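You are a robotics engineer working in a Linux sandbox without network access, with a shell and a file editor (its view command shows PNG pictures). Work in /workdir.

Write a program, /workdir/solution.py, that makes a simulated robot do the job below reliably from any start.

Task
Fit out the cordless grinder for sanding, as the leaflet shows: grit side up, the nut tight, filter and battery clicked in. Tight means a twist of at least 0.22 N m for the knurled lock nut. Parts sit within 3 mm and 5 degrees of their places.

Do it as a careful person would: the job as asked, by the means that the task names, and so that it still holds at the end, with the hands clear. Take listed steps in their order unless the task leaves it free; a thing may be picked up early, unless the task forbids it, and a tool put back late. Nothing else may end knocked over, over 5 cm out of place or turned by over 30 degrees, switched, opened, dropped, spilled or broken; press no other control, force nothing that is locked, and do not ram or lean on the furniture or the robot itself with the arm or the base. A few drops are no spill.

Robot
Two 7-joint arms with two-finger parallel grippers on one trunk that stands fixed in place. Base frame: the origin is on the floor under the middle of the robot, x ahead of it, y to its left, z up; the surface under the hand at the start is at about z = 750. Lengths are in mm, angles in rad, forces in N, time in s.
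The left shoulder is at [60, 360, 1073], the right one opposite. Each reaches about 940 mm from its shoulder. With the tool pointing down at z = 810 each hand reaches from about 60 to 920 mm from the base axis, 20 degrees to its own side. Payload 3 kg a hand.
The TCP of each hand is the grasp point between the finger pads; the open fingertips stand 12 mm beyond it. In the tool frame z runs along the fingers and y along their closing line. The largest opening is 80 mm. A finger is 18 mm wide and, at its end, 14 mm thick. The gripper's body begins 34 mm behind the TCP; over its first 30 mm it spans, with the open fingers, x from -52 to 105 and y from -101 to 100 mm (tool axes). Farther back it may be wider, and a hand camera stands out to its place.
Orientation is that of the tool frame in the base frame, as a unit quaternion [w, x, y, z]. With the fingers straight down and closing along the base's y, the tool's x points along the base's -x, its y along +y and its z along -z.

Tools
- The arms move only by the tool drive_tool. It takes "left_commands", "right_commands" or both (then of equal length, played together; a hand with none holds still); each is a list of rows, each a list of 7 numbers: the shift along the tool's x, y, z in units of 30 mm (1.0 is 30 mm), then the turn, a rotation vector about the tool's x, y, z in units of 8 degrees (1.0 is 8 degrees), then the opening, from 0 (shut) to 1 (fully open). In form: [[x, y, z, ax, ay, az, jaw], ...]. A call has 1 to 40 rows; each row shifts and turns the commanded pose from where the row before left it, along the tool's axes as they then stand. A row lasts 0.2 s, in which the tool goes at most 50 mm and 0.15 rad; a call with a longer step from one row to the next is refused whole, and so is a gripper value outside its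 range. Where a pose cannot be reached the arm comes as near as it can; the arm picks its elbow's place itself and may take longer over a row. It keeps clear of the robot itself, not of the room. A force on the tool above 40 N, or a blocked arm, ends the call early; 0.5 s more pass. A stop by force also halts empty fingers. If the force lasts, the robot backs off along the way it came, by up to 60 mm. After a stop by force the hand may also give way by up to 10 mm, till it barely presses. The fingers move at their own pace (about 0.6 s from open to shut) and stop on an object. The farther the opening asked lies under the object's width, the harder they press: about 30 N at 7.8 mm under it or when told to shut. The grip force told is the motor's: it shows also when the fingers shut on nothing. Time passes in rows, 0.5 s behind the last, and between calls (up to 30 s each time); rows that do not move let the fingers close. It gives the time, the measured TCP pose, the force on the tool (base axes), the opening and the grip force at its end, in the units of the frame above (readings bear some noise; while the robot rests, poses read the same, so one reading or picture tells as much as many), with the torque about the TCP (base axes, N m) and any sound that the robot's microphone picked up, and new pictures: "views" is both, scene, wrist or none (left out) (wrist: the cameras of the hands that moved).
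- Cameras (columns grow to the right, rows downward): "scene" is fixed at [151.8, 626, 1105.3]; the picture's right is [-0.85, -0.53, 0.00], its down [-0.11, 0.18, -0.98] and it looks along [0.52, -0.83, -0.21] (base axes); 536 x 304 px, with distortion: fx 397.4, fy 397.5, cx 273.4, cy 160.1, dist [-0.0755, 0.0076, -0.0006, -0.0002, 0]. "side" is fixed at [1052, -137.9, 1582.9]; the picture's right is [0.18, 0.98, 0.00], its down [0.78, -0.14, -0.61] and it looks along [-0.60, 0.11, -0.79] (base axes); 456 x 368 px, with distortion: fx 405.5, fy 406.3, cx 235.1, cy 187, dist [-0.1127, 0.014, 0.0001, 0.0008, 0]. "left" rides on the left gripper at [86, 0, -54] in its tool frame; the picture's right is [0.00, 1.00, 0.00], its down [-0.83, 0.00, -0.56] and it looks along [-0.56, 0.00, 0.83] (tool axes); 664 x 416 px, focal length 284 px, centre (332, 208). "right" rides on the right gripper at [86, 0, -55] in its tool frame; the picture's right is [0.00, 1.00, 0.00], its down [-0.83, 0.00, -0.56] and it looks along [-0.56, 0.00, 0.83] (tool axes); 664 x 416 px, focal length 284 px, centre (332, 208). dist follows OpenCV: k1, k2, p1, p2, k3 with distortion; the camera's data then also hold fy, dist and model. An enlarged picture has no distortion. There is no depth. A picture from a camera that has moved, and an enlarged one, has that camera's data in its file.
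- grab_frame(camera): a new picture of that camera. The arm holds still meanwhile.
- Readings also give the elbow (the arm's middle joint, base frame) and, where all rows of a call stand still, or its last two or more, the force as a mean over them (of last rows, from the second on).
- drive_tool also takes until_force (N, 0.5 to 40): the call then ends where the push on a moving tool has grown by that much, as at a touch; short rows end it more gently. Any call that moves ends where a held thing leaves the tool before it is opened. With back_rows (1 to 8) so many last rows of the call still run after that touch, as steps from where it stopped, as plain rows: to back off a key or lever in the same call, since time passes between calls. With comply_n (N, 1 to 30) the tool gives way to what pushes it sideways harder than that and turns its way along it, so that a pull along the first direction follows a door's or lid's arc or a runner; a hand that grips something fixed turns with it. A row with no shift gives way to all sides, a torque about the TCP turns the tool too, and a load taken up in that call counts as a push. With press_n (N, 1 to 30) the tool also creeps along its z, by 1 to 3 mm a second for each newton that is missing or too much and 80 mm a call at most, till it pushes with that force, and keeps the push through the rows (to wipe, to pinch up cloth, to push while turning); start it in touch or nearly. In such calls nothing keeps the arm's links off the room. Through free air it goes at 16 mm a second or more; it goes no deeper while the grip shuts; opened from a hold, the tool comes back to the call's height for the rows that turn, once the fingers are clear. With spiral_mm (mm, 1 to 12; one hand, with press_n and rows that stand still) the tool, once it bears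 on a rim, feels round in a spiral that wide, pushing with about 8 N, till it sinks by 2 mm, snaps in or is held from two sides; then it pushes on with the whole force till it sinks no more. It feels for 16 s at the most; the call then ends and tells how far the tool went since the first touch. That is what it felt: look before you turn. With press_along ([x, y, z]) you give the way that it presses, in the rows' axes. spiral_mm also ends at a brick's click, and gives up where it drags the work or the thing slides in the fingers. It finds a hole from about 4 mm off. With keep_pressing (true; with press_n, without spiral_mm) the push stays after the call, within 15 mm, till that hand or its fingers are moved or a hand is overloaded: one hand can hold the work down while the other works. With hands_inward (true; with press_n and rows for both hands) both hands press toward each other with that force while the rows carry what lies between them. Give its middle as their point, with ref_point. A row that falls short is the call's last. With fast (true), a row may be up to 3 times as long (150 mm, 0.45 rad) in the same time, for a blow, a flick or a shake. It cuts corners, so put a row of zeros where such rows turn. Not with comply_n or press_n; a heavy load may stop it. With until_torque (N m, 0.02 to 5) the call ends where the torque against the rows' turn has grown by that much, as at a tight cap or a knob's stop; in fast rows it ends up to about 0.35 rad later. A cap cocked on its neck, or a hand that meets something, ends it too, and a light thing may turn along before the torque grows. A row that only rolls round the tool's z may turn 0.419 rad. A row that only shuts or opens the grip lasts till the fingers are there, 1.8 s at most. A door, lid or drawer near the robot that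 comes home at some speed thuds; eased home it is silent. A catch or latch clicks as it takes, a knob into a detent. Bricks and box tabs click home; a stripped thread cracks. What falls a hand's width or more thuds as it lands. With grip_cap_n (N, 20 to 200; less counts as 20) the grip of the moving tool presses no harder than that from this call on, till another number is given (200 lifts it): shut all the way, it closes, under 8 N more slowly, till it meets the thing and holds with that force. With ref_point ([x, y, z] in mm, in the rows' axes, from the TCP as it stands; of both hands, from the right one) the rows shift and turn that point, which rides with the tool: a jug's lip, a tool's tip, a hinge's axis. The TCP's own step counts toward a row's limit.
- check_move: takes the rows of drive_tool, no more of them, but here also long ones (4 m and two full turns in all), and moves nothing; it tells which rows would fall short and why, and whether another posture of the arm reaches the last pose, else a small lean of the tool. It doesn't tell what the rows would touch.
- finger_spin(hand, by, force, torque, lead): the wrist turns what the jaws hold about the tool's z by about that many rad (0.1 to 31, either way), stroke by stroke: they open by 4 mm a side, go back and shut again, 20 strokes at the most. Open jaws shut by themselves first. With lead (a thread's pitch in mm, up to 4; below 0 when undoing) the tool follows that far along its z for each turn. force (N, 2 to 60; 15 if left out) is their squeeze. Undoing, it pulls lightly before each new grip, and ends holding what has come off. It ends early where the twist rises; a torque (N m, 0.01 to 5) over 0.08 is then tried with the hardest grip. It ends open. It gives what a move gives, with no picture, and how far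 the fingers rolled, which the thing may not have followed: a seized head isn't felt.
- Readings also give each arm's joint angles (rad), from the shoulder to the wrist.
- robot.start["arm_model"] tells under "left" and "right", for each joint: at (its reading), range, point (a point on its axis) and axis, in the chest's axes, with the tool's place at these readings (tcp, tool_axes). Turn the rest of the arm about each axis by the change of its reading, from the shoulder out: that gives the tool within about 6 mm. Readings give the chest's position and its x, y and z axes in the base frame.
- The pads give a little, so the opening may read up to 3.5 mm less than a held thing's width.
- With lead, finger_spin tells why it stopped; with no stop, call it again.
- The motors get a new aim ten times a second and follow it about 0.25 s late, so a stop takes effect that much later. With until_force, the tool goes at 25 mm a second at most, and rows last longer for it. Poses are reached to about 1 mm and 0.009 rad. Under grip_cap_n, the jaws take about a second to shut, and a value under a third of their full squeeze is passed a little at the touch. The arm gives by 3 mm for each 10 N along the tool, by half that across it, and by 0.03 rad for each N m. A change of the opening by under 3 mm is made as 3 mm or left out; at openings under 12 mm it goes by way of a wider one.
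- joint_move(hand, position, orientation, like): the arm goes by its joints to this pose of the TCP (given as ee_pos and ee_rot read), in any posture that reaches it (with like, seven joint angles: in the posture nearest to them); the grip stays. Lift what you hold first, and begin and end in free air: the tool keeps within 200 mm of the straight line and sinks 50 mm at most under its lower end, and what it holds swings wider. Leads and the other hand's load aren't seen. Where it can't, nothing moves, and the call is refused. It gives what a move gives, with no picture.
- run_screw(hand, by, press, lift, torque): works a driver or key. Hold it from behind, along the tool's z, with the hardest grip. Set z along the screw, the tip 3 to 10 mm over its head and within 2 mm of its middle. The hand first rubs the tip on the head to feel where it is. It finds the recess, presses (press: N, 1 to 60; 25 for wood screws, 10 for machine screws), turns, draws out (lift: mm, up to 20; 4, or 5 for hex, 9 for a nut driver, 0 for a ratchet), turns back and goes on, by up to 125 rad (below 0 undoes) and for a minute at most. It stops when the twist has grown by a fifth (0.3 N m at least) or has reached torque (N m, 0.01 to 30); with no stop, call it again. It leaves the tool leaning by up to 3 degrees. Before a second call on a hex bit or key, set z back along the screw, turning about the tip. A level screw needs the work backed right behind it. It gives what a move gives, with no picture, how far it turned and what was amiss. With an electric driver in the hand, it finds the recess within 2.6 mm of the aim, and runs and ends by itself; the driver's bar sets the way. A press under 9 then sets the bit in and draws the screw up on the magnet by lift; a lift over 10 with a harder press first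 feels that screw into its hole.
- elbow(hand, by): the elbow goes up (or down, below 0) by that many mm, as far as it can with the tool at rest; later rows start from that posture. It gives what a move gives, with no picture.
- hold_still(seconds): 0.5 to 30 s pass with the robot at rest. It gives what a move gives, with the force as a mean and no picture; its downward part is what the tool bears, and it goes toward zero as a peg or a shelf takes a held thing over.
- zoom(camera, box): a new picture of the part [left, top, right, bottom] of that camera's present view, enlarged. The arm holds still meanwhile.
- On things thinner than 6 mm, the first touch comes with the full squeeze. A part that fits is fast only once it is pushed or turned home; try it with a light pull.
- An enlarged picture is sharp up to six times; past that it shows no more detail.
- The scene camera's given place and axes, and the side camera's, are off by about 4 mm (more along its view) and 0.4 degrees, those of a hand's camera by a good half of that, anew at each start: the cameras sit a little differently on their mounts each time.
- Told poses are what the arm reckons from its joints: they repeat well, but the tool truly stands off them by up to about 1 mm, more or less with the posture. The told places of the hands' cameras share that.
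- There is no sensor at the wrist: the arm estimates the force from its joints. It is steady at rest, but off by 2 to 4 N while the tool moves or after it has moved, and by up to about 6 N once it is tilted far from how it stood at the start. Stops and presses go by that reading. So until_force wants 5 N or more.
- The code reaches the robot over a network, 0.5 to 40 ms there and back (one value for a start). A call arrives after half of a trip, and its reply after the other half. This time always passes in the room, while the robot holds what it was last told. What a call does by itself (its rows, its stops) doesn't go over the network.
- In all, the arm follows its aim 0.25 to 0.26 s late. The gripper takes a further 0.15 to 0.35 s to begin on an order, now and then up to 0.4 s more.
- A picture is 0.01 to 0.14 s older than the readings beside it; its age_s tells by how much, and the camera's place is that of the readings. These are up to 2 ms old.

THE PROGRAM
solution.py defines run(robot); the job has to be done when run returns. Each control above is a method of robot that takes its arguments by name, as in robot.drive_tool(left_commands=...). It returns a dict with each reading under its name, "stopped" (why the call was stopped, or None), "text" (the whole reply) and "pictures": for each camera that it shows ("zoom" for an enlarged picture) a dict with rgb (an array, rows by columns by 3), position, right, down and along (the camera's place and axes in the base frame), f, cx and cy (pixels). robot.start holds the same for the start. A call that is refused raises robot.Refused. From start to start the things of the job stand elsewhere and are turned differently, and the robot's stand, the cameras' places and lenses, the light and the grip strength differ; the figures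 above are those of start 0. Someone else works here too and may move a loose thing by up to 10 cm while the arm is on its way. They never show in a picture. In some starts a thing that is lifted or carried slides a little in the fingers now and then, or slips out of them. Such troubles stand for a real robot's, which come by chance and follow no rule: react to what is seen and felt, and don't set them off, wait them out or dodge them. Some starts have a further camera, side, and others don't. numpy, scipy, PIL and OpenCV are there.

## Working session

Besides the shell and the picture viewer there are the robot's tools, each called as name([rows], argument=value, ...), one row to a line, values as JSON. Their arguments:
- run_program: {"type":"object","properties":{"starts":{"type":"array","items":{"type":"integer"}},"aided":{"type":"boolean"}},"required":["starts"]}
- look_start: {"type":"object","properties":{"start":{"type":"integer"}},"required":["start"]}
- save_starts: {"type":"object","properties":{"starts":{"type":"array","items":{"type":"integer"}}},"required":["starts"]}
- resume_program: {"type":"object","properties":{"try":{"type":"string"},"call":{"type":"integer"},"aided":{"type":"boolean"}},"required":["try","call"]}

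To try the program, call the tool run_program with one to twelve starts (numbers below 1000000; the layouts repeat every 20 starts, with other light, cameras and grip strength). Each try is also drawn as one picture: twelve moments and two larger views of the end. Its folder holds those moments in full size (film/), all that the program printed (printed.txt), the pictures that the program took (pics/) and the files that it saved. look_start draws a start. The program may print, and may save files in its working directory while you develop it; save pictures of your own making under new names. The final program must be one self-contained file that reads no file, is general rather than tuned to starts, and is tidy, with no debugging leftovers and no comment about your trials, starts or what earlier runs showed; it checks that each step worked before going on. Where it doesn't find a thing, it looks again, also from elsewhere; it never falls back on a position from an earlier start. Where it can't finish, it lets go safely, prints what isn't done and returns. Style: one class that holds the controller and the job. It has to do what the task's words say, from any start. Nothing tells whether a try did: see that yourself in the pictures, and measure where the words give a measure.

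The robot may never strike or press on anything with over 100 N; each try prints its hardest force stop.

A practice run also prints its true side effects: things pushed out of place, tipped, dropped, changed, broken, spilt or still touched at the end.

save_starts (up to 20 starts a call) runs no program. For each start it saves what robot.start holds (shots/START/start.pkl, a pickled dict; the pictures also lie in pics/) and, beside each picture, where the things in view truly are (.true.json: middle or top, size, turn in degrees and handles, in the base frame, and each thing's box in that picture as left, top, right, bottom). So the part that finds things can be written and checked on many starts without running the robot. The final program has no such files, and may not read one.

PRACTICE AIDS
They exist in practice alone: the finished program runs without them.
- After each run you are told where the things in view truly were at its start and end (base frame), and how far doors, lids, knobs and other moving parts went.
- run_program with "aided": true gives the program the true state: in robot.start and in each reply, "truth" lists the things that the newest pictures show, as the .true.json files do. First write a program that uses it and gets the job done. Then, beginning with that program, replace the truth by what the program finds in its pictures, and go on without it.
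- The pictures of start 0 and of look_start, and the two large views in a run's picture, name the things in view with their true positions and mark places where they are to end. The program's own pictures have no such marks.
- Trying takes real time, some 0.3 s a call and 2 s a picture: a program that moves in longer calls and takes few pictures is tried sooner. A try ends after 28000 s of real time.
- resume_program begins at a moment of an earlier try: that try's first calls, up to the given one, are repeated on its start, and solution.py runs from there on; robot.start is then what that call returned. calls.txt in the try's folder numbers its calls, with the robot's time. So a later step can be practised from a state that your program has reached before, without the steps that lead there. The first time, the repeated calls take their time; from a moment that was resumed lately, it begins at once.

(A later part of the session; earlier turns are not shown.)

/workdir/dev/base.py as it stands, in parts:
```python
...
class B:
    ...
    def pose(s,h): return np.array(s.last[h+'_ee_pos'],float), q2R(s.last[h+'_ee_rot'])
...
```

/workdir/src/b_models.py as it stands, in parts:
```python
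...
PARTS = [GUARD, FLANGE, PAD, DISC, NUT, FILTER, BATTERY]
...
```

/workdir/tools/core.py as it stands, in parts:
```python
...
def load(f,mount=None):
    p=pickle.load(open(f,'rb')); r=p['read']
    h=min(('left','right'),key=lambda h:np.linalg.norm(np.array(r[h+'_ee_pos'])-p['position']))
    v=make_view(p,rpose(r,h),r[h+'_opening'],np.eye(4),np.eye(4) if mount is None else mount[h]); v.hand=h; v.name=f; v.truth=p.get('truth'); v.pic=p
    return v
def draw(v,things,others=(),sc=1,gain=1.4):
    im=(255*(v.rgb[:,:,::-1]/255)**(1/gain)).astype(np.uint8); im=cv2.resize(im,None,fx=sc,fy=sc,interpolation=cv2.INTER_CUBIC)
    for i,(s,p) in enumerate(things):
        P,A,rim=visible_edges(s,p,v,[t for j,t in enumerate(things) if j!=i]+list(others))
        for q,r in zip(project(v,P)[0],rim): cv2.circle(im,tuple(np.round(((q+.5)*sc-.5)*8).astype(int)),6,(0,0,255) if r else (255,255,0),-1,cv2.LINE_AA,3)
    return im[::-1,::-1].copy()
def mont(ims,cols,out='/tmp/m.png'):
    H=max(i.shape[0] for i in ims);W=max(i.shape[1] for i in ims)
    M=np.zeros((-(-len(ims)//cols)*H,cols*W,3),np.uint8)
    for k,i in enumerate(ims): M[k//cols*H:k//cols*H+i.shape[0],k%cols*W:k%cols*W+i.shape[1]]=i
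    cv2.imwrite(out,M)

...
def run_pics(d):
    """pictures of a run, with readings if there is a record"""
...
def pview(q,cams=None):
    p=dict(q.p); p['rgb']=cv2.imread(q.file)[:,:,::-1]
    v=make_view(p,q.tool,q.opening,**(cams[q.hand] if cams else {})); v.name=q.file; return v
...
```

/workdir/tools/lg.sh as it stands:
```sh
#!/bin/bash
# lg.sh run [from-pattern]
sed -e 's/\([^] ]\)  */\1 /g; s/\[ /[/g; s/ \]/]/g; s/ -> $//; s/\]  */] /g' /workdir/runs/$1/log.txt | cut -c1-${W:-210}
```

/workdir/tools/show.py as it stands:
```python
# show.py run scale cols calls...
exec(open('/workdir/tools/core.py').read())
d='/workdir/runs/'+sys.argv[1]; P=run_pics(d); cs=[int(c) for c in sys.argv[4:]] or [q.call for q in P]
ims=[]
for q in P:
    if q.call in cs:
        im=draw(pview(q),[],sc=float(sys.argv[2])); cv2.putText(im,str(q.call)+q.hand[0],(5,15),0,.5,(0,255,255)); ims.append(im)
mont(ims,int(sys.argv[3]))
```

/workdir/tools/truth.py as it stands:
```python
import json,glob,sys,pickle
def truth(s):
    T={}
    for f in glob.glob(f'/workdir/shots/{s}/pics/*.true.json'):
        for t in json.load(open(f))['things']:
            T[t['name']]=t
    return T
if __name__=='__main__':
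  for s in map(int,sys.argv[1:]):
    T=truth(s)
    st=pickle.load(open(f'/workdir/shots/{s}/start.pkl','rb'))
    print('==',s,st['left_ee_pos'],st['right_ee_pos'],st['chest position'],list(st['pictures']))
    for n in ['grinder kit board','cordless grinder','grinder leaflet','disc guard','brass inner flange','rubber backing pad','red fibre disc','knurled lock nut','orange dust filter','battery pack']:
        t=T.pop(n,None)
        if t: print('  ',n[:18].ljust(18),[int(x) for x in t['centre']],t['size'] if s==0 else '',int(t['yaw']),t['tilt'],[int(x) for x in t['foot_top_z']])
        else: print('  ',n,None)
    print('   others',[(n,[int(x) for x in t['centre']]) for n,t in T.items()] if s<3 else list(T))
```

run_program(starts=[5,8,11,12,13,14,15,16,17,18,19,22], aided=true)

```text
start 5: the program ran to its end; ended at 176 s after 128 calls; force stops 0; side effects: none; picture: runs/032_start5/film.png
truly, at the start (base frame, mm): disc guard middle [686.0, 362.0, 768.0], turned 64.0 degrees; brass inner flange middle [499.0, -138.0, 754.0], turned 157.0 degrees; rubber backing pad middle [765.0, 100.0, 803.0], turned -90.0 degrees; red fibre disc middle [765.0, -35.0, 805.0], turned -90.0 degrees; knurled lock nut middle [682.0, -175.0, 774.0], turned -51.0 degrees; orange dust filter middle [760.0, -185.0, 793.0], turned -90.0 degrees; battery pack middle [615.0, 247.0, 806.0], turned -90.0 degrees; used sanding disc middle [585.0, 505.0, 851.0], turned -90.0 degrees; grinder pad middle [585.0, 505.0, 844.0], turned to 0.0 degrees (shut 0.0, open 360.0); glue spreader middle [625.0, 655.0, 1021.0], turned -65.0 degrees; cordless grinder middle [654.0, 29.0, 833.0], turned -90.0 degrees; flat file middle [655.0, 425.0, 752.0], turned 3.0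 degrees; angle grinder middle [706.0, 505.0, 786.0], turned 180.0 degrees; cut-off glue bottle middle [625.0, 655.0, 885.0], turned -90.0 degrees; grinder switch middle [683.0, 539.0, 780.0], slid to 0.0 (shut 0.0, open 11.0); grinder kit board middle [770.0, 15.0, 785.0], turned -90.0 degrees
truly, at the end (base frame, mm): disc guard middle [654.0, -62.0, 857.0], turned -86.0 degrees; brass inner flange middle [656.0, -79.0, 856.0], turned 144.0 degrees; rubber backing pad middle [769.0, 59.0, 786.0], turned 161.0 degrees; red fibre disc middle [727.0, 13.0, 781.0], turned 136.0 degrees; knurled lock nut middle [682.0, -175.0, 774.0], turned -51.0 degrees; orange dust filter middle [760.0, -185.0, 793.0], turned -90.0 degrees; battery pack middle [615.0, 247.0, 806.0], turned -90.0 degrees; cordless grinder middle [654.0, 30.0, 833.0], turned -90.0 degrees; grinder kit board middle [770.0, 15.0, 785.0], turned -90.0 degrees; grinder leaflet middle [916.0, 15.0, 901.0], turned -90.0 degrees; laminate chip middle [770.0, -300.0, 751.0], turned 50.0 degrees; laminate chip middle [440.0, -265.0, 751.0], turned -30.0 degrees
truly, parts that move: grinder pad turns from 0 (shut) to 360 (open) degrees: 0 at the start, 0 to 0 on the way, 0 at the end; grinder switch slides from 0 (shut) to 11 (open) mm: 0 at the start, 0 to 0 on the way, 0 at the end

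start 8: the program ran to its end; ended at 235 s after 157 calls; force stops 0; side effects: none; picture: runs/032_start8/film.png
truly, at the start (base frame, mm): disc guard middle [710.0, 297.0, 785.0], turned -90.0 degrees; brass inner flange middle [441.0, 147.0, 754.0], turned -27.0 degrees; rubber backing pad middle [715.0, 150.0, 803.0], turned -90.0 degrees; red fibre disc middle [715.0, 15.0, 805.0], turned -90.0 degrees; knurled lock nut middle [571.0, -99.0, 774.0], turned -23.0 degrees; orange dust filter middle [710.0, -135.0, 793.0], turned -90.0 degrees; battery pack middle [652.0, 405.0, 783.0], turned 60.0 degrees; used sanding disc middle [535.0, 555.0, 851.0], turned -90.0 degrees; grinder pad middle [535.0, 555.0, 844.0], turned to 0.0 degrees (shut 0.0, open 360.0); glue spreader middle [575.0, 705.0, 1021.0], turned -65.0 degrees; cut-off glue bottle middle [575.0, 705.0, 885.0], turned -90.0 degrees; angle grinder middle [656.0, 555.0, 786.0], turned -180.0 degrees; flat file middle [605.0, 475.0, 752.0], turned 3.0 degrees; grinder switch middle [633.0, 589.0, 780.0], slid to 0.0 (shut 0.0, open 11.0); laminate chip middle [475.0, 635.0, 751.0], turned -65.0 degrees
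truly, at the end (base frame, mm): disc guard middle [605.0, -11.0, 857.0], turned -90.0 degrees; brass inner flange middle [606.0, -29.0, 856.0], turned -25.0 degrees; rubber backing pad middle [718.0, 106.0, 784.0], turned -72.0 degrees; red fibre disc middle [715.0, 15.0, 805.0], turned -90.0 degrees; knurled lock nut middle [571.0, -99.0, 774.0], turned -23.0 degrees; orange dust filter middle [710.0, -135.0, 793.0], turned -90.0 degrees; battery pack middle [652.0, 405.0, 783.0], turned 60.0 degrees; cordless grinder middle [604.0, 80.0, 832.0], turned -90.0 degrees; grinder kit board middle [720.0, 65.0, 785.0], turned -90.0 degrees; grinder leaflet middle [866.0, 65.0, 901.0], turned -90.0 degrees; laminate chip middle [720.0, -250.0, 751.0], turned 50.0 degrees; laminate chip middle [390.0, -215.0, 751.0], turned -30.0 degrees
truly, parts that move: grinder pad turns from 0 (shut) to 360 (open) degrees: 0 at the start, 0 to 0 on the way, 0 at the end; grinder switch slides from 0 (shut) to 11 (open) mm: 0 at the start, 0 to 0 on the way, 0 at the end
Fitting the flange: the flange slipped out of the fingers.

start 11: the program ran to its end; ended at 241 s after 196 calls; force stops 0; side effects: none; picture: runs/032_start11/film.png
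truly, at the start (base frame, mm): disc guard middle [710.0, 197.0, 785.0], turned -90.0 degrees; brass inner flange middle [552.0, -294.0, 772.0], turned 109.0 degrees; rubber backing pad middle [715.0, 50.0, 803.0], turned -90.0 degrees; red fibre disc middle [715.0, -85.0, 805.0], turned -90.0 degrees; knurled lock nut middle [610.0, -250.0, 774.0], turned -90.0 degrees; orange dust filter middle [710.0, -235.0, 793.0], turned -90.0 degrees; battery pack middle [692.0, 294.0, 785.0], turned 90.0 degrees; used sanding disc middle [535.0, 455.0, 851.0], turned -90.0 degrees; cordless grinder middle [604.0, -21.0, 833.0], turned -90.0 degrees; grinder pad middle [535.0, 455.0, 844.0], turned to 0.0 degrees (shut 0.0, open 360.0); glue spreader middle [575.0, 605.0, 1021.0], turned -65.0 degrees; grinder kit board middle [720.0, -35.0, 785.0], turned -90.0 degrees; grinder leaflet middle [866.0, -35.0, 901.0], turned -90.0 degrees; flat file middle [605.0, 375.0, 752.0], turned 3.0 degrees; angle grinder middle [656.0, 455.0, 786.0], turned 180.0 degrees; cut-off glue bottle middle [575.0, 605.0, 885.0], turned -90.0 degrees
truly, at the end (base frame, mm): disc guard middle [605.0, -111.0, 857.0], turned -90.0 degrees; brass inner flange middle [606.0, -130.0, 856.0], turned 108.0 degrees; rubber backing pad middle [717.0, 50.0, 803.0], turned -92.0 degrees; red fibre disc middle [715.0, -85.0, 805.0], turned -90.0 degrees; knurled lock nut middle [610.0, -250.0, 774.0], turned -90.0 degrees; orange dust filter middle [710.0, -234.0, 793.0], turned -90.0 degrees; battery pack middle [692.0, 295.0, 785.0], turned 90.0 degrees; laminate chip middle [720.0, -350.0, 751.0], turned 50.0 degrees; glue spreader middle [575.0, 605.0, 1021.0], turned -65.0 degrees; used sanding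 disc middle [535.0, 455.0, 851.0], turned -90.0 degrees; grinder pad middle [535.0, 455.0, 844.0], turned to 0.0 degrees (shut 0.0, open 360.0); cordless grinder middle [604.0, -20.0, 832.0], turned -90.0 degrees; laminate chip middle [390.0, -315.0, 751.0], turned -30.0 degrees; grinder kit board middle [720.0, -35.0, 785.0], turned -90.0 degrees; cut-off glue bottle middle [575.0, 605.0, 885.0], turned -90.0 degrees; grinder leaflet middle [866.0, -35.0, 901.0], turned -90.0 degrees
truly, parts that move: grinder pad turns from 0 (shut) to 360 (open) degrees: 0 at the start, 0 to 0 on the way, 0 at the end

start 12: the program ran to its end; ended at 311 s after 227 calls; force stops 0; side effects: none; picture: runs/032_start12/film.png
truly, at the start (base frame, mm): disc guard middle [580.0, 239.0, 774.0], turned 93.0 degrees; brass inner flange middle [491.0, -279.0, 772.0], turned -45.0 degrees; rubber backing pad middle [715.0, 0.0, 803.0], turned -90.0 degrees; red fibre disc middle [715.0, -135.0, 805.0], turned -90.0 degrees; knurled lock nut middle [640.0, -252.0, 774.0], turned -164.0 degrees; orange dust filter middle [710.0, -285.0, 793.0], turned -90.0 degrees; battery pack middle [565.0, 147.0, 806.0], turned -90.0 degrees; cordless grinder middle [604.0, -71.0, 833.0], turned -90.0 degrees; used sanding disc middle [535.0, 405.0, 851.0], turned -90.0 degrees; grinder pad middle [535.0, 405.0, 844.0], turned to 0.0 degrees (shut 0.0, open 360.0); flat file middle [605.0, 325.0, 752.0], turned 3.0 degrees; angle grinder middle [656.0, 405.0, 786.0], turned -180.0 degrees; glue spreader middle [575.0, 555.0, 1021.0], turned -65.0 degrees; grinder kit board middle [720.0, -85.0, 785.0], turned -90.0 degrees; cut-off glue bottle middle [575.0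, 555.0, 885.0], turned -90.0 degrees; laminate chip middle [720.0, -400.0, 751.0], turned 50.0 degrees
truly, at the end (base frame, mm): disc guard middle [605.0, -161.0, 857.0], turned -90.0 degrees; brass inner flange middle [606.0, -179.0, 856.0], turned -54.0 degrees; rubber backing pad middle [606.0, -180.0, 868.0], turned 2.0 degrees; red fibre disc middle [586.0, -190.0, 883.0], turned 8.0 degrees; knurled lock nut middle [640.0, -252.0, 774.0], turned -164.0 degrees; orange dust filter middle [605.0, -44.0, 832.0], turned -90.0 degrees; battery pack middle [565.0, 147.0, 806.0], turned -90.0 degrees; cordless grinder middle [604.0, -70.0, 832.0], turned -90.0 degrees; glue spreader middle [575.0, 555.0, 1021.0], turned -65.0 degrees; grinder kit board middle [720.0, -85.0, 785.0], turned -90.0 degrees; used sanding disc middle [535.0, 405.0, 851.0], turned -90.0 degrees; grinder pad middle [535.0, 405.0, 844.0], turned to 0.0 degrees (shut 0.0, open 360.0); grinder leaflet middle [866.0, -85.0, 901.0], turned -90.0 degrees; cut-off glue bottle middle [575.0, 555.0, 885.0], turned -90.0 degrees; laminate chip middle [390.0, -365.0, 751.0], turned -30.0 degrees; laminate chip middle [720.0, -400.0, 751.0], turned 50.0 degrees
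truly, parts that move: grinder pad turns from 0 (shut) to 360 (open) degrees: 0 at the start, 0 to 0 on the way, 0 at the end

start 13: the program ran to its end; ended at 312 s after 241 calls; force stops 0; side effects: none; picture: runs/032_start13/film.png
truly, at the start (base frame, mm): disc guard middle [710.0, 247.0, 785.0], turned -90.0 degrees; brass inner flange middle [438.0, -175.0, 754.0], turned 7.0 degrees; rubber backing pad middle [715.0, 100.0, 803.0], turned -90.0 degrees; red fibre disc middle [715.0, -35.0, 805.0], turned -90.0 degrees; knurled lock nut middle [620.0, -162.0, 774.0], turned -69.0 degrees; orange dust filter middle [710.0, -185.0, 792.0], turned -90.0 degrees; battery pack middle [565.0, 247.0, 806.0], turned -90.0 degrees; used sanding disc middle [535.0, 505.0, 851.0], turned -90.0 degrees; grinder pad middle [535.0, 505.0, 844.0], turned to 0.0 degrees (shut 0.0, open 360.0); cordless grinder middle [604.0, 29.0, 833.0], turned -90.0 degrees; angle grinder middle [656.0, 505.0, 786.0], turned 180.0 degrees; flat file middle [605.0, 425.0, 752.0], turned 3.0 degrees; grinder switch middle [633.0, 539.0, 780.0], slid to 0.0 (shut 0.0, open 11.0); cut-off glue bottle middle [575.0, 655.0, 885.0], turned -90.0 degrees; laminate chip middle [720.0, -300.0, 751.0], turned 50.0 degrees; grinder kit board middle [720.0, 15.0, 785.0], turned -90.0 degrees
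truly, at the end (base frame, mm): disc guard middle [605.0, -61.0, 857.0], turned -89.0 degrees; brass inner flange middle [606.0, -79.0, 856.0], turned 3.0 degrees; rubber backing pad middle [605.0, -80.0, 868.0], turned 3.0 degrees; red fibre disc middle [604.0, -80.0, 876.0], turned 40.0 degrees; knurled lock nut middle [620.0, -162.0, 774.0], turned -69.0 degrees; orange dust filter middle [709.0, -186.0, 793.0], turned -90.0 degrees; battery pack middle [565.0, 247.0, 806.0], turned -90.0 degrees; laminate chip middle [720.0, -300.0, 751.0], turned 50.0 degrees; used sanding disc middle [535.0, 505.0, 851.0], turned -90.0 degrees; cordless grinder middle [604.0, 30.0, 832.0], turned -90.0 degrees; grinder pad middle [535.0, 505.0, 844.0], turned to 0.0 degrees (shut 0.0, open 360.0); grinder kit board middle [720.0, 15.0, 785.0], turned -90.0 degrees; grinder leaflet middle [866.0, 15.0, 901.0], turned -90.0 degrees; cut-off glue bottle middle [575.0, 655.0, 885.0], turned -90.0 degrees
truly, parts that move: grinder pad turns from 0 (shut) to 360 (open) degrees: 0 at the start, 0 to 0 on the way, 0 at the end; grinder switch slides from 0 (shut) to 11 (open) mm: 0 at the start, 0 to 0 on the way, 0 at the end

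start 14: the program ran to its end; ended at 313 s after 226 calls; force stops 0; side effects: none; picture: runs/032_start14/film.png
truly, at the start (base frame, mm): disc guard middle [672.0, 233.0, 785.0], turned 148.0 degrees; brass inner flange middle [489.0, -238.0, 772.0], turned 59.0 degrees; rubber backing pad middle [715.0, 50.0, 803.0], turned -90.0 degrees; red fibre disc middle [715.0, -85.0, 805.0], turned -90.0 degrees; knurled lock nut middle [633.0, -200.0, 774.0], turned 155.0 degrees; orange dust filter middle [710.0, -235.0, 792.0], turned -90.0 degrees; battery pack middle [565.0, 197.0, 806.0], turned -90.0 degrees; glue spreader middle [575.0, 605.0, 1021.0], turned -65.0 degrees; used sanding disc middle [535.0, 455.0, 851.0], turned -90.0 degrees; grinder pad middle [535.0, 455.0, 844.0], turned to 0.0 degrees (shut 0.0, open 360.0); cordless grinder middle [604.0, -21.0, 833.0], turned -90.0 degrees; cut-off glue bottle middle [575.0, 605.0, 885.0], turned -90.0 degrees; angle grinder middle [656.0, 455.0, 786.0], turned 180.0 degrees; flat file middle [605.0, 375.0, 752.0], turned 3.0 degrees; grinder switch middle [633.0, 489.0, 780.0], slid to 0.0 (shut 0.0, open 11.0); grinder kit board middle [720.0, -35.0, 785.0], turned -90.0 degrees
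truly, at the end (base frame, mm): disc guard middle [605.0, -112.0, 857.0], turned -90.0 degrees; brass inner flange middle [605.0, -130.0, 856.0], turned 69.0 degrees; rubber backing pad middle [606.0, -130.0, 868.0], turned 2.0 degrees; red fibre disc middle [605.0, -131.0, 876.0], turned 10.0 degrees; knurled lock nut middle [633.0, -201.0, 774.0], turned 155.0 degrees; orange dust filter middle [692.0, -146.0, 790.0], turned 6.0 degrees; battery pack middle [565.0, 196.0, 806.0], turned -90.0 degrees; cordless grinder middle [604.0, -21.0, 832.0], turned -90.0 degrees; laminate chip middle [720.0, -350.0, 751.0], turned 50.0 degrees; glue spreader middle [575.0, 605.0, 1021.0], turned -65.0 degrees; grinder kit board middle [720.0, -36.0, 785.0], turned -90.0 degrees; used sanding disc middle [535.0, 455.0, 851.0], turned -90.0 degrees; grinder pad middle [535.0, 455.0, 844.0], turned to 0.0 degrees (shut 0.0, open 360.0); grinder leaflet middle [866.0, -36.0, 901.0], turned -90.0 degrees; cut-off glue bottle middle [575.0, 605.0, 885.0], turned -90.0 degrees; laminate chip middle [475.0, 535.0, 751.0], turned -65.0 degrees
truly, parts that move: grinder pad turns from 0 (shut) to 360 (open) degrees: 0 at the start, 0 to 0 on the way, 0 at the end; grinder switch slides from 0 (shut) to 11 (open) mm: 0 at the start, 0 to 0 on the way, 0 at the end

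start 15: the program ran to its end; ended at 299 s after 225 calls; force stops 0; side effects: none; picture: runs/032_start15/film.png
truly, at the start (base frame, mm): disc guard middle [662.0, 292.0, 774.0], turned -92.0 degrees; brass inner flange middle [493.0, -62.0, 754.0], turned -47.0 degrees; rubber backing pad middle [765.0, 50.0, 803.0], turned -90.0 degrees; red fibre disc middle [765.0, -85.0, 805.0], turned -90.0 degrees; knurled lock nut middle [660.0, -250.0, 774.0], turned -90.0 degrees; orange dust filter middle [760.0, -235.0, 793.0], turned -90.0 degrees; battery pack middle [654.0, 188.0, 792.0], turned -159.0 degrees; used sanding disc middle [585.0, 455.0, 851.0], turned -90.0 degrees; grinder pad middle [585.0, 455.0, 844.0], turned to 0.0 degrees (shut 0.0, open 360.0); cordless grinder middle [654.0, -21.0, 833.0], turned -90.0 degrees; flat file middle [655.0, 375.0, 752.0], turned 3.0 degrees; glue spreader middle [625.0, 605.0, 1021.0], turned -65.0 degrees; angle grinder middle [706.0, 455.0, 786.0], turned 180.0 degrees; grinder kit board middle [770.0, -35.0, 785.0], turned -90.0 degrees; laminate chip middle [770.0, -350.0, 751.0], turned 50.0 degrees; grinder leaflet middle [916.0, -35.0, 901.0], turned -90.0 degrees
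truly, at the end (base frame, mm): disc guard middle [652.0, -109.0, 858.0], turned -84.0 degrees; brass inner flange middle [655.0, -128.0, 856.0], turned -53.0 degrees; rubber backing pad middle [633.0, -106.0, 879.0], turned 76.0 degrees; red fibre disc middle [731.0, -46.0, 800.0], turned 178.0 degrees; knurled lock nut middle [660.0, -250.0, 774.0], turned -90.0 degrees; orange dust filter middle [725.0, 19.0, 793.0], turned -31.0 degrees; battery pack middle [654.0, 188.0, 792.0], turned -159.0 degrees; cordless grinder middle [654.0, -20.0, 832.0], turned -90.0 degrees; grinder kit board middle [770.0, -35.0, 785.0], turned -90.0 degrees; grinder leaflet middle [916.0, -35.0, 901.0], turned -90.0 degrees; glue spreader middle [625.0, 605.0, 1021.0], turned -65.0 degrees; used sanding disc middle [585.0, 455.0, 851.0], turned -90.0 degrees; grinder pad middle [585.0, 455.0, 844.0], turned to 0.0 degrees (shut 0.0, open 360.0); laminate chip middle [770.0, -350.0, 751.0], turned 50.0 degrees; cut-off glue bottle middle [625.0, 605.0, 885.0], turned -90.0 degrees
truly, parts that move: grinder pad turns from 0 (shut) to 360 (open) degrees: 0 at the start, 0 to 0 on the way, 0 at the end; grinder switch slides from 0 (shut) to 11 (open) mm: 0 at the start, 0 to 0 on the way, 0 at the end

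start 16: the program ran to its end; ended at 326 s after 248 calls; force stops 0; side effects: none; picture: runs/032_start16/film.png
truly, at the start (base frame, mm): disc guard middle [723.0, 222.0, 785.0], turned -156.0 degrees; brass inner flange middle [568.0, -171.0, 772.0], turned -61.0 degrees; rubber backing pad middle [765.0, 50.0, 803.0], turned -90.0 degrees; red fibre disc middle [765.0, -85.0, 805.0], turned -90.0 degrees; knurled lock nut middle [641.0, -216.0, 774.0], turned 93.0 degrees; orange dust filter middle [760.0, -235.0, 792.0], turned -90.0 degrees; battery pack middle [615.0, 197.0, 806.0], turned -90.0 degrees; used sanding disc middle [585.0, 455.0, 851.0], turned -90.0 degrees; grinder pad middle [585.0, 455.0, 844.0], turned to 0.0 degrees (shut 0.0, open 360.0); glue spreader middle [625.0, 605.0, 1021.0], turned -65.0 degrees; cordless grinder middle [654.0, -21.0, 833.0], turned -90.0 degrees; flat file middle [655.0, 375.0, 752.0], turned 3.0 degrees; angle grinder middle [706.0, 455.0, 786.0], turned 180.0 degrees; cut-off glue bottle middle [625.0, 605.0, 885.0], turned -90.0 degrees; laminate chip middle [525.0, 535.0, 751.0], turned -65.0 degrees; grinder kit board middle [770.0, -35.0, 785.0], turned -90.0 degrees
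truly, at the end (base frame, mm): disc guard middle [655.0, -111.0, 857.0], turned -90.0 degrees; brass inner flange middle [655.0, -130.0, 856.0], turned -54.0 degrees; rubber backing pad middle [780.0, 7.0, 785.0], turned -90.0 degrees; red fibre disc middle [681.0, -204.0, 799.0], turned -38.0 degrees; knurled lock nut middle [641.0, -216.0, 774.0], turned 93.0 degrees; orange dust filter middle [665.0, -11.0, 843.0], turned -90.0 degrees; battery pack middle [615.0, 197.0, 806.0], turned -90.0 degrees; cordless grinder middle [654.0, -20.0, 832.0], turned -90.0 degrees; grinder kit board middle [770.0, -35.0, 785.0], turned -90.0 degrees; glue spreader middle [625.0, 605.0, 1021.0], turned -65.0 degrees; grinder leaflet middle [918.0, -36.0, 901.0], turned -90.0 degrees; used sanding disc middle [585.0, 455.0, 851.0], turned -90.0 degrees; grinder pad middle [585.0, 455.0, 844.0], turned to 0.0 degrees (shut 0.0, open 360.0); laminate chip middle [440.0, -315.0, 751.0], turned -30.0 degrees; laminate chip middle [770.0, -350.0, 751.0], turned 50.0 degrees; cut-off glue bottle middle [625.0, 605.0, 885.0], turned -90.0 degrees
truly, parts that move: grinder pad turns from 0 (shut) to 360 (open) degrees: 0 at the start, 0 to 0 on the way, 0 at the end
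Fitting the flange: the flange is no longer where it was.
Fitting the flange: the flange slipped out of the fingers.

start 17: the program ran to its end; ended at 176 s after 134 calls; force stops 0; side effects: none; picture: runs/032_start17/film.png
truly, at the start (base frame, mm): disc guard middle [710.0, 147.0, 785.0], turned -90.0 degrees; brass inner flange middle [437.0, -192.0, 754.0], turned 162.0 degrees; rubber backing pad middle [715.0, 0.0, 803.0], turned -90.0 degrees; red fibre disc middle [715.0, -135.0, 805.0], turned -90.0 degrees; knurled lock nut middle [628.0, -280.0, 774.0], turned 169.0 degrees; orange dust filter middle [710.0, -285.0, 793.0], turned -90.0 degrees; battery pack middle [618.0, 250.0, 782.0], turned 82.0 degrees; cordless grinder middle [604.0, -71.0, 833.0], turned -90.0 degrees; grinder kit board middle [720.0, -85.0, 785.0], turned -90.0 degrees; used sanding disc middle [535.0, 405.0, 851.0], turned -90.0 degrees; grinder pad middle [535.0, 405.0, 844.0], turned to 0.0 degrees (shut 0.0, open 360.0); grinder leaflet middle [866.0, -85.0, 901.0], turned -90.0 degrees; glue spreader middle [575.0, 555.0, 1021.0], turned -65.0 degrees; flat file middle [605.0, 325.0, 752.0], turned 3.0 degrees; angle grinder middle [656.0, 405.0, 786.0], turned 180.0 degrees; laminate chip middle [720.0, -400.0, 751.0], turned 50.0 degrees
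truly, at the end (base frame, mm): disc guard middle [604.0, -159.0, 858.0], turned -87.0 degrees; brass inner flange middle [605.0, -180.0, 856.0], turned 159.0 degrees; rubber backing pad middle [660.0, -85.0, 802.0], turned 136.0 degrees; red fibre disc middle [668.0, -123.0, 803.0], turned -128.0 degrees; knurled lock nut middle [628.0, -280.0, 774.0], turned 169.0 degrees; orange dust filter middle [710.0, -285.0, 793.0], turned -90.0 degrees; battery pack middle [618.0, 250.0, 782.0], turned 82.0 degrees; cordless grinder middle [604.0, -70.0, 832.0], turned -90.0 degrees; glue spreader middle [575.0, 555.0, 1021.0], turned -65.0 degrees; grinder kit board middle [720.0, -85.0, 785.0], turned -90.0 degrees; grinder leaflet middle [866.0, -85.0, 901.0], turned -90.0 degrees; used sanding disc middle [535.0, 405.0, 851.0], turned -90.0 degrees; grinder pad middle [535.0, 405.0, 844.0], turned to 0.0 degrees (shut 0.0, open 360.0); laminate chip middle [720.0, -400.0, 751.0], turned 50.0 degrees; cut-off glue bottle middle [575.0, 555.0, 885.0], turned -90.0 degrees; angle grinder middle [656.0, 405.0, 786.0], turned 180.0 degrees
truly, parts that move: grinder pad turns from 0 (shut) to 360 (open) degrees: 0 at the start, 0 to 0 on the way, 0 at the end

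start 18: the program ran to its end; ended at 295 s after 221 calls; force stops 0; side effects: none; picture: runs/032_start18/film.png
truly, at the start (base frame, mm): disc guard middle [760.0, 347.0, 785.0], turned -90.0 degrees; brass inner flange middle [510.0, 68.0, 754.0], turned -55.0 degrees; rubber backing pad middle [765.0, 200.0, 803.0], turned -90.0 degrees; red fibre disc middle [765.0, 65.0, 805.0], turned -90.0 degrees; knurled lock nut middle [632.0, -64.0, 774.0], turned -170.0 degrees; orange dust filter middle [760.0, -85.0, 793.0], turned -90.0 degrees; battery pack middle [658.0, 362.0, 792.0], turned 166.0 degrees; cordless grinder middle [654.0, 129.0, 833.0], turned -90.0 degrees; used sanding disc middle [585.0, 605.0, 851.0], turned -90.0 degrees; grinder pad middle [585.0, 605.0, 844.0], turned to 0.0 degrees (shut 0.0, open 360.0); grinder kit board middle [770.0, 115.0, 785.0], turned -90.0 degrees; laminate chip middle [770.0, -200.0, 751.0], turned 50.0 degrees
truly, at the end (base frame, mm): disc guard middle [655.0, 37.0, 857.0], turned -90.0 degrees; brass inner flange middle [655.0, 19.0, 856.0], turned -55.0 degrees; rubber backing pad middle [655.0, 19.0, 868.0], turned 17.0 degrees; red fibre disc middle [739.0, 87.0, 793.0], turned 20.0 degrees; knurled lock nut middle [632.0, -65.0, 774.0], turned -170.0 degrees; orange dust filter middle [755.0, -69.0, 793.0], turned -94.0 degrees; battery pack middle [572.0, 348.0, 792.0], turned 171.0 degrees; laminate chip middle [770.0, -200.0, 751.0], turned 50.0 degrees; cordless grinder middle [654.0, 128.0, 832.0], turned -90.0 degrees; grinder kit board middle [770.0, 113.0, 785.0], turned -90.0 degrees; grinder leaflet middle [916.0, 113.0, 901.0], turned -90.0 degrees; used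 sanding disc middle [585.0, 605.0, 851.0], turned -90.0 degrees; grinder pad middle [585.0, 605.0, 844.0], turned to 0.0 degrees (shut 0.0, open 360.0); glue spreader middle [625.0, 755.0, 1021.0], turned -65.0 degrees
truly, parts that move: grinder pad turns from 0 (shut) to 360 (open) degrees: 0 at the start, 0 to 0 on the way, 0 at the end

start 19: the program ran to its end; ended at 292 s after 218 calls; force stops 0; side effects: none; picture: runs/032_start19/film.png
truly, at the start (base frame, mm): disc guard middle [710.0, 247.0, 785.0], turned -90.0 degrees; brass inner flange middle [504.0, -223.0, 772.0], turned -132.0 degrees; rubber backing pad middle [715.0, 100.0, 803.0], turned -90.0 degrees; red fibre disc middle [715.0, -35.0, 805.0], turned -90.0 degrees; knurled lock nut middle [585.0, -166.0, 774.0], turned 29.0 degrees; orange dust filter middle [710.0, -185.0, 792.0], turned -90.0 degrees; battery pack middle [581.0, 284.0, 792.0], turned 10.0 degrees; used sanding disc middle [535.0, 505.0, 851.0], turned -90.0 degrees; grinder pad middle [535.0, 505.0, 844.0], turned to 0.0 degrees (shut 0.0, open 360.0); glue spreader middle [575.0, 655.0, 1021.0], turned -65.0 degrees; angle grinder middle [656.0, 505.0, 786.0], turned 180.0 degrees; flat file middle [605.0, 425.0, 752.0], turned 3.0 degrees; cut-off glue bottle middle [575.0, 655.0, 885.0], turned -90.0 degrees; cordless grinder middle [604.0, 29.0, 833.0], turned -90.0 degrees; laminate chip middle [475.0, 585.0, 751.0], turned -65.0 degrees; grinder leaflet middle [866.0, 15.0, 901.0], turned -90.0 degrees
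truly, at the end (base frame, mm): disc guard middle [604.0, -59.0, 858.0], turned -90.0 degrees; brass inner flange middle [605.0, -79.0, 856.0], turned -133.0 degrees; rubber backing pad middle [605.0, -79.0, 868.0], turned 1.0 degrees; red fibre disc middle [717.0, -101.0, 769.0], turned -155.0 degrees; knurled lock nut middle [585.0, -166.0, 774.0], turned 29.0 degrees; orange dust filter middle [709.0, -185.0, 793.0], turned -90.0 degrees; battery pack middle [581.0, 284.0, 792.0], turned 10.0 degrees; laminate chip middle [720.0, -300.0, 751.0], turned 50.0 degrees; glue spreader middle [575.0, 655.0, 1021.0], turned -65.0 degrees; used sanding disc middle [535.0, 505.0, 851.0], turned -90.0 degrees; cordless grinder middle [604.0, 30.0, 832.0], turned -90.0 degrees; grinder pad middle [535.0, 505.0, 844.0], turned to 0.0 degrees (shut 0.0, open 360.0); laminate chip middle [390.0, -265.0, 751.0], turned -30.0 degrees; grinder kit board middle [720.0, 15.0, 785.0], turned -90.0 degrees; grinder leaflet middle [866.0, 15.0, 901.0], turned -90.0 degrees; cut-off glue bottle middle [575.0, 655.0, 885.0], turned -90.0 degrees
truly, parts that move: grinder pad turns from 0 (shut) to 360 (open) degrees: 0 at the start, 0 to 0 on the way, 0 at the end

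start 22: the program ran to its end; ended at 376 s after 282 calls; force stops 0; side effects: none; picture: runs/032_start22/film.png
truly, at the start (base frame, mm): disc guard middle [710.0, 297.0, 785.0], turned -90.0 degrees; brass inner flange middle [521.0, -192.0, 772.0], turned 108.0 degrees; rubber backing pad middle [715.0, 150.0, 803.0], turned -90.0 degrees; red fibre disc middle [715.0, 15.0, 805.0], turned -90.0 degrees; knurled lock nut middle [630.0, -136.0, 774.0], turned 57.0 degrees; orange dust filter middle [710.0, -135.0, 793.0], turned -90.0 degrees; battery pack middle [647.0, 402.0, 784.0], turned 90.0 degrees; used sanding disc middle [535.0, 555.0, 851.0], turned -90.0 degrees; grinder pad middle [535.0, 555.0, 844.0], turned to 0.0 degrees (shut 0.0, open 360.0); flat file middle [605.0, 475.0, 752.0], turned 3.0 degrees; glue spreader middle [575.0, 705.0, 1021.0], turned -65.0 degrees; laminate chip middle [720.0, -250.0, 751.0], turned 50.0 degrees; cordless grinder middle [604.0, 79.0, 833.0], turned -90.0 degrees; angle grinder middle [656.0, 555.0, 786.0], turned 180.0 degrees; grinder leaflet middle [866.0, 65.0, 901.0], turned -90.0 degrees
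truly, at the end (base frame, mm): disc guard middle [605.0, -11.0, 858.0], turned -90.0 degrees; brass inner flange middle [605.0, -30.0, 856.0], turned 96.0 degrees; rubber backing pad middle [605.0, -30.0, 868.0], turned 1.0 degrees; red fibre disc middle [540.0, -57.0, 794.0], turned -173.0 degrees; knurled lock nut middle [630.0, -137.0, 774.0], turned 57.0 degrees; orange dust filter middle [717.0, -27.0, 792.0], turned -106.0 degrees; battery pack middle [647.0, 402.0, 784.0], turned 90.0 degrees; cordless grinder middle [604.0, 79.0, 832.0], turned -90.0 degrees; laminate chip middle [720.0, -250.0, 751.0], turned 50.0 degrees; grinder kit board middle [720.0, 64.0, 785.0], turned -90.0 degrees; grinder leaflet middle [866.0, 64.0, 901.0], turned -90.0 degrees; used sanding disc middle [535.0, 555.0, 851.0], turned -90.0 degrees; laminate chip middle [390.0, -215.0, 751.0], turned -30.0 degrees; grinder pad middle [535.0, 555.0, 844.0], turned to 0.0 degrees (shut 0.0, open 360.0); glue spreader middle [575.0, 705.0, 1021.0], turned -65.0 degrees
truly, parts that move: grinder pad turns from 0 (shut) to 360 (open) degrees: 0 at the start, 0 to 0 on the way, 0 at the end
Fitting the flange: the flange slipped out of the fingers.
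Fitting the flange: the flange slipped out of the fingers.
Fitting the flange: the flange slipped out of the fingers.
```

```bash
cd /workdir; for s in 5 8 11 12 13 14 15 16 17 18 19 22; do echo "== $s"; W=130 tools/lg.sh 032_start$s | grep -E "DROP|LIES|TRACE|ERR" | grep -v "slipped out" | sed 's/TRACE.*RuntimeError/TRACE/'; done; W=170 tools/lg.sh 032_start22 | awk '/install flange/{p=1} /install back/{p=0} p' | grep -E "sight_held|\*.*(thud|left the| o [0-2]?[0-9]\.)|search"
```

```text
== 5
[107] DROP backing pad <[72.2 130.1 180.9] [76.1 10.9 -92.6]>
[128] LIES backing pad [113.9 136.63 18.48] 25
== 8
[136] DROP backing pad <[113.7 174. 193.7] [15.2 25.2 -63.4]>
[157] LIES backing pad [113.8 136.33 16.29] 23
== 11
[112] DROP backing pad <[110.4 171.3 193.5] [14.2 25.4 -64.1]>
[136] LIES backing pad [109.29 178.79 35.22] 0
[145] ERR stopped in row 6 (left hand): the force on the tool changed by as much as was asked; the commanded pose now lies on the 
[165] LIES fibre disc [110.25 43.37 36.83] 0
[176] DROP filter <[105.4 -104.4 100.3] [-0.1 1. -179.9]>
[196] LIES filter [104.99 -105.54 24.59] 0
== 12
[171] DROP fibre disc <[-28.5 -13.4 159.] [-2.1 9.9 24.5]>
[194] LIES fibre disc [-18.63 -10.19 116.28] 15
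[206] DROP filter <[5.6 134.6 140.1] [0.4 0.1 0.1]>
[227] LIES filter [0.9 136.19 64.87] 3
== 13
[169] DROP fibre disc <[-59. -27.8 133.7] [-2.3 9.6 24.9]>
[220] DROP filter <[105.4 -105.1 138.2] [-0.4 0.8 -179.8]>
[241] LIES filter [104.1 -106.08 24.38] 0
== 14
[161] DROP fibre disc <[-57.7 -26.9 134.3] [-2.1 9.8 25.1]>
[205] DROP filter <[51.9 22. 138.6] [-0. 0.5 -179.8]>
[226] LIES filter [85.93 -14.75 22.34] 90
== 15
[135] DROP backing pad <[-17.7 32. 175.1] [-85.6 27.5 69.3]>
[158] LIES backing pad [-19.48 26.35 111.12] 21
[167] ERR stopped in row 5 (left hand): the force on the tool changed by as much as was asked; the commanded pose now lies on the 
[187] LIES fibre disc [110.18 43.07 36.13] 0
[199] DROP filter <[33.1 70.5 138.4] [0.2 0.5 -0.]>
[225] LIES filter [69.83 146.21 24.64] 163
== 16
[141] DROP backing pad <[114.8 171.2 157.8] [14.6 24.5 -64.2]>
[165] LIES backing pad [114.31 156.79 28.71] 39
[187] DROP fibre disc <[-4. -16.1 176.] [42.7 20.4 -4.3]>
[210] LIES fibre disc [25.63 -73.26 32.03] 38
[222] DROP filter <[13. 117.5 139.1] [-0. 0. -179.7]>
[248] LIES filter [9.46 119.98 75.82] 21
== 17
[111] DROP backing pad <[6.6 84.1 176.9] [-103.8 20.2 127.2]>
[134] LIES backing pad [54.76 94.05 33.67] 46
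== 18
[164] DROP fibre disc <[111. 74.9 214.9] [130.3 4.2 -103.1]>
[185] LIES fibre disc [83.95 69.31 25.29] 150
[200] DROP filter <[101.7 -88.9 121.2] [0.6 0.2 0.6]>
[221] LIES filter [100.95 -87.51 26.39] 0
== 19
[164] DROP fibre disc <[57. 1.6 187.8] [144.5 -30.4 -75.6]>
[187] LIES fibre disc [111.55 -21.48 1.49] 0
[198] DROP filter <[104.4 -104.8 43.4] [0.1 -0.5 180.]>
[218] LIES filter [103.8 -105.57 25.24] 0
== 22
[219] DROP fibre disc <[-58.7 -27.5 237.3] [-2.3 10.3 24.7]>
[242] LIES fibre disc [-65.08 -26.21 27.95] 149
[256] DROP filter <[65.6 -8.5 139.6] [-0.1 0.7 -179.5]>
[282] LIES filter [112.02 3.69 24.23] 156
[68] * left [-84. -161.7 13.7] F [0. 1.4 -0.9] o 27.4 
[69] * left {'until_force': 15} [-84.2 -161.2 38.] F [0.7 -1.6 -0.8] o 27.4 
[69] sight_held -> in hand <[1.1 -0.2 8.9] [-68.1 -164.2 0.4]> at <[-85.1 -160.6 29.1] [0.8 1.4 0.1]> m0.98
[73] * left [-83.8 -161.7 102.3] F [0.7 0.3 -0.7] o 14.1 
[81] search flange view -> <[-83.3 -162.6 4.5] [-0.2 -0. 1.6]> (8s)
[89] * right [-82.7 -162.4 14.4] F [0.7 -0.1 2.] o 28.5 
[90] * right {'until_force': 15} [-83. -162. 39.1] F [0.4 -1.4 0.1] o 28.5 
[90] sight_held -> in hand <[1.1 -0.1 9.1] [46.2 -173.5 0.5]> at <[-84. -162.8 30.] [-0.4 0.9 1.6]> m0.97
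[94] * right [-83. -161.7 125.3] F [0.7 0.6 1.] o 14.1 
[101] search flange view -> <[-83. -162.2 4.4] [-0.2 -0.1 4.5]> (5s)
[109] * right [-82.5 -162.7 13.7] F [-0.2 -0.6 1.] o 28.9 
[111] * right [-82.9 -162.8 38.6] F [-0.3 -0.3 -0.2] o 14.1 
[118] search flange view -> <[-82.9 -162.8 4.8] [-0. 0.2 -0.5]> (7s)
[126] * right [-82.8 -163.3 12.6] F [-0.2 -0.6 1.] o 27.7 
[127] * right {'until_force': 15} [-82.7 -163.4 37.9] F [-0.6 -1. -0.1] o 27.7 
[127] sight_held -> in hand <[0.5 0. 7.6] [46.5 -173.8 0.7]> at <[-83.3 -163.7 30.4] [-0.5 1.4 -1.7]> m0.97
[132] sight_held -> in hand <[1. -0.2 7.7] [46.4 -173.4 0.3]> at <[-0.3 -1.1 141.4] [-0.2 0.3 -0.1]> m0.98
[135] sight_held -> in hand <[0.9 0.1 7.5] [46.4 -173.4 0.1]> at <[-0.4 0.5 127.2] [0.1 0.1 0.2]> m0.98
[139] * right {'until_force': 7} [0.2 -0.3 96.9] F [0.5 0. 3.1] o 27.0 
[139] sight_held -> in hand <[0.6 -0.3 7.4] [46.1 -172.2 -0.7]> at <[-0.1 -0.9 89.5] [-1. 1. -0.2]> m0.96
```

```bash
cd /workdir && cat > tools/slips.py <<'E'
exec(open('/workdir/tools/core.py').read())
name=sys.argv[1]
for d in sorted(sum((glob.glob('runs/'+a) for a in sys.argv[2:]),[])):
    S=pickle.load(open(d+'/states.pkl','rb')); st,log=pickle.load(open(d+'/rec.pkl','rb')); base=min(S); out=''; cur=[]
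    for c in sorted(S):
        s=Record(**pickle.loads(zlib.decompress(S[c])))
        if s.held and name in s.held.part: cur.append((c,s.held.pose[2,3],s.reading[s.held.hand+'_opening'],s.reading[s.held.hand+'_grasp_force']))
        elif cur:
            r=log[cur[-1][0]-base][2]; t0=log[cur[0][0]-base][2].get('clock',0)
            lost='left the' in r['text'] or 'thud' in r['text']
            out+=' | z%.1f-%.1f o%.1f-%.1f f%.0f %s %.0fs'%(cur[min(1,len(cur)-1)][1],cur[-1][1],cur[0][2],cur[-1][2],cur[0][3],'LOST' if lost else 'ok',r.get('clock',0)-t0); cur=[]
    if out: print(d[5:],out)
E
python3 tools/slips.py flange '027*' '031*' '032*'
```

```text
027_start0  | z10.0-9.3 o27.1-17.2 f30 ok -96s | z8.9-8.1 o29.0-0.0 f30 ok -119s | z8.3-7.7 o29.0-29.0 f30 ok -140s
027_start1  | z8.7-8.2 o27.2-27.2 f39 ok -96s
027_start2  | z10.2-8.7 o27.2-26.9 f41 ok -116s
027_start3  | z8.2-7.6 o28.3-28.3 f36 ok -82s
031_start1  | z8.1-7.5 o27.2-27.2 f39 ok -112s
031_start10  | z8.7-7.9 o28.8-28.8 f44 ok -102s
031_start3  | z9.3-8.6 o27.2-27.2 f36 ok -134s
031_start4  | z11.0-10.8 o28.5-28.5 f45 ok 4s | z8.6-8.0 o28.8-28.8 f45 ok -147s
031_start6  | z10.5-10.0 o28.9-28.9 f36 ok 3s | z9.2-8.9 o27.1-27.1 f37 ok -148s
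031_start7  | z8.6-8.1 o28.8-28.8 f37 ok -101s
031_start9  | z8.6-8.0 o28.6-28.6 f24 ok -101s
032_start11  | z8.9-8.6 o29.2-29.2 f27 ok -102s
032_start12  | z8.9-7.9 o27.2-27.2 f36 ok -106s
032_start13  | z9.2-8.5 o28.7-28.7 f23 ok -97s
032_start14  | z9.1-8.4 o27.4-27.4 f29 ok -104s
032_start15  | z8.6-7.7 o27.1-27.1 f44 ok -141s
032_start16  | z8.9-8.6 o27.2-27.2 f30 LOST 1s | z8.8-8.0 o27.2-27.2 f30 ok -130s
032_start17  | z9.0-8.8 o27.3-27.3 f29 ok -99s
032_start18  | z9.7-9.4 o28.8-28.8 f30 ok -101s
032_start19  | z9.1-8.1 o29.3-29.3 f34 ok -104s
032_start22  | z9.3-8.9 o27.4-27.4 f43 LOST 1s | z9.7-9.1 o28.5-28.5 f44 LOST 2s | z9.1-9.1 o28.9-28.9 f44 LOST 0s | z7.9-7.5 o27.7-27.0 f44 ok -170s
032_start5  | z8.4-7.7 o28.6-27.2 f34 ok -111s
032_start8  | z9.5-9.5 o29.0-29.0 f37 LOST 0s | z8.8-8.2 o29.0-29.0 f37 ok -171s
```

```bash
cd /workdir && cat > /tmp/a.py <<'E'
import pickle
for r,cs in (('032_start22',(67,68,69,71,72,89,90,92,93,109,110)),('030_start2',(418,419)),('031_start10',(208,209))):
    d='runs/'+r; st,log=pickle.load(open(d+'/rec.pkl','rb')); base=min(pickle.load(open(d+'/states.pkl','rb')))
    for c in cs:
        n,k,q=log[c-1-base]
        if n!='drive_tool': continue
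        h='left' if 'left_commands' in k else 'right'
        print(r[-7:],c,len(k[h+'_commands']),q['clock'],q[h+'_ee_pos'],q[h+'_opening'],q[h+'_grasp_force'],q.get('heard'),(q['stopped'] or '')[:62])
E
python3 /tmp/a.py; python3 tools/show.py 032_start22 0.7 3 70 91 128
```

```text
start22 67 10 102.8 [521.1, -191.9, 782.3] 43.7 0.0 None 
start22 68 3 104.9 [521.0, -191.9, 782.2] 27.4 43.4 None 
start22 69 5 106.4 [520.8, -191.4, 806.5] 27.4 44.0 None 
start22 72 5 107.8 [521.2, -191.9, 870.6] 0.0 0.0 None stopped in row 3 (left hand): the held thing left the tool; th
start22 89 3 129.6 [522.3, -192.6, 782.1] 28.5 43.7 None 
start22 90 5 131.1 [522.0, -192.2, 806.8] 28.5 43.6 None 
start22 93 5 132.7 [521.9, -191.8, 893.2] 0.0 34.1 None stopped in row 4 (right hand): the held thing left the tool; t
start22 109 3 149.6 [522.4, -192.9, 781.3] 28.9 43.6 None 
start22 110 5 151.4 [522.0, -193.0, 806.2] 0.0 34.4 None stopped in row 5 (right hand): the held thing left the tool; t
_start2 418 2 696.3 [668.1, 388.8, 855.9] 56.0 40.8 None 
_start2 419 14 699.8 [635.7, 289.9, 856.6] 0.0 28.8 None stopped in row 14 (left hand): the held thing left the tool; t
start10 209 4 300.0 [597.2, -290.9, 809.6] 7.8 0.0 None stopped in row 4 (right hand): the held thing left the tool; t
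```

View /tmp/m.png

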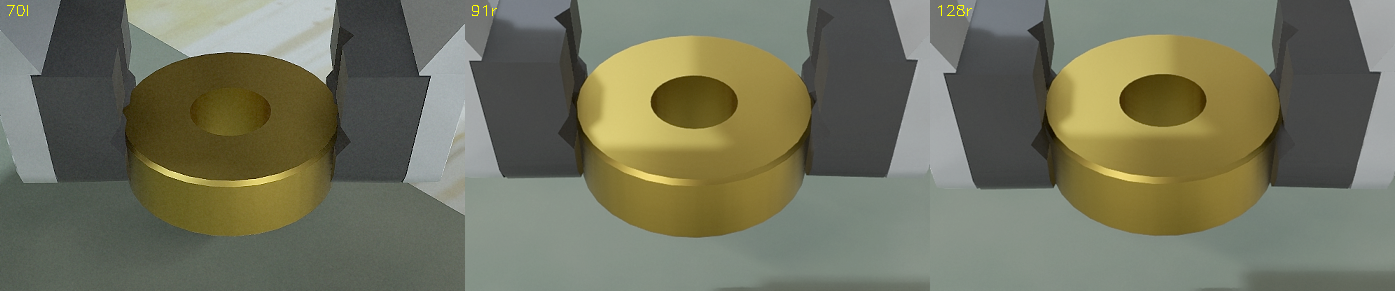

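```bash
cd /workdir && cat > tools/cases.py <<'E'
exec(open('/workdir/tools/core.py').read())
import re
def cases(pat='032*'):
    out=[]
    for d in sorted(glob.glob('/workdir/runs/'+pat),key=lambda d:int(d.split('start')[-1])):
        for c,n,v,t in re.findall(r'\[(\d+)\] LIES ([a-z ]+) \[(.*)\] (\d+)',open(d+'/log.txt').read()):
            P=[q for q in run_pics(d) if q.call<=int(c)][-8:]
            out.append(Record(d=d,c=int(c),part=[p for p in PARTS if p.name==n][0],at=np.array(v.split(),float),tilt=int(t),P=P,name=d.split('start')[-1]+n[-4:]))
    return out
E
cat > /tmp/a.py <<'E'
exec(open('/workdir/tools/cases.py').read())
ims=[]
for c in cases():
    if c.tilt or c.name=='19disc':
        im=draw(pview(c.P[3]),[],sc=.48); cv2.putText(im,c.name,(5,15),0,.5,(0,255,255)); ims.append(im)
mont(ims,4)
E
python3 /tmp/a.py
```

```text
(no output)
```

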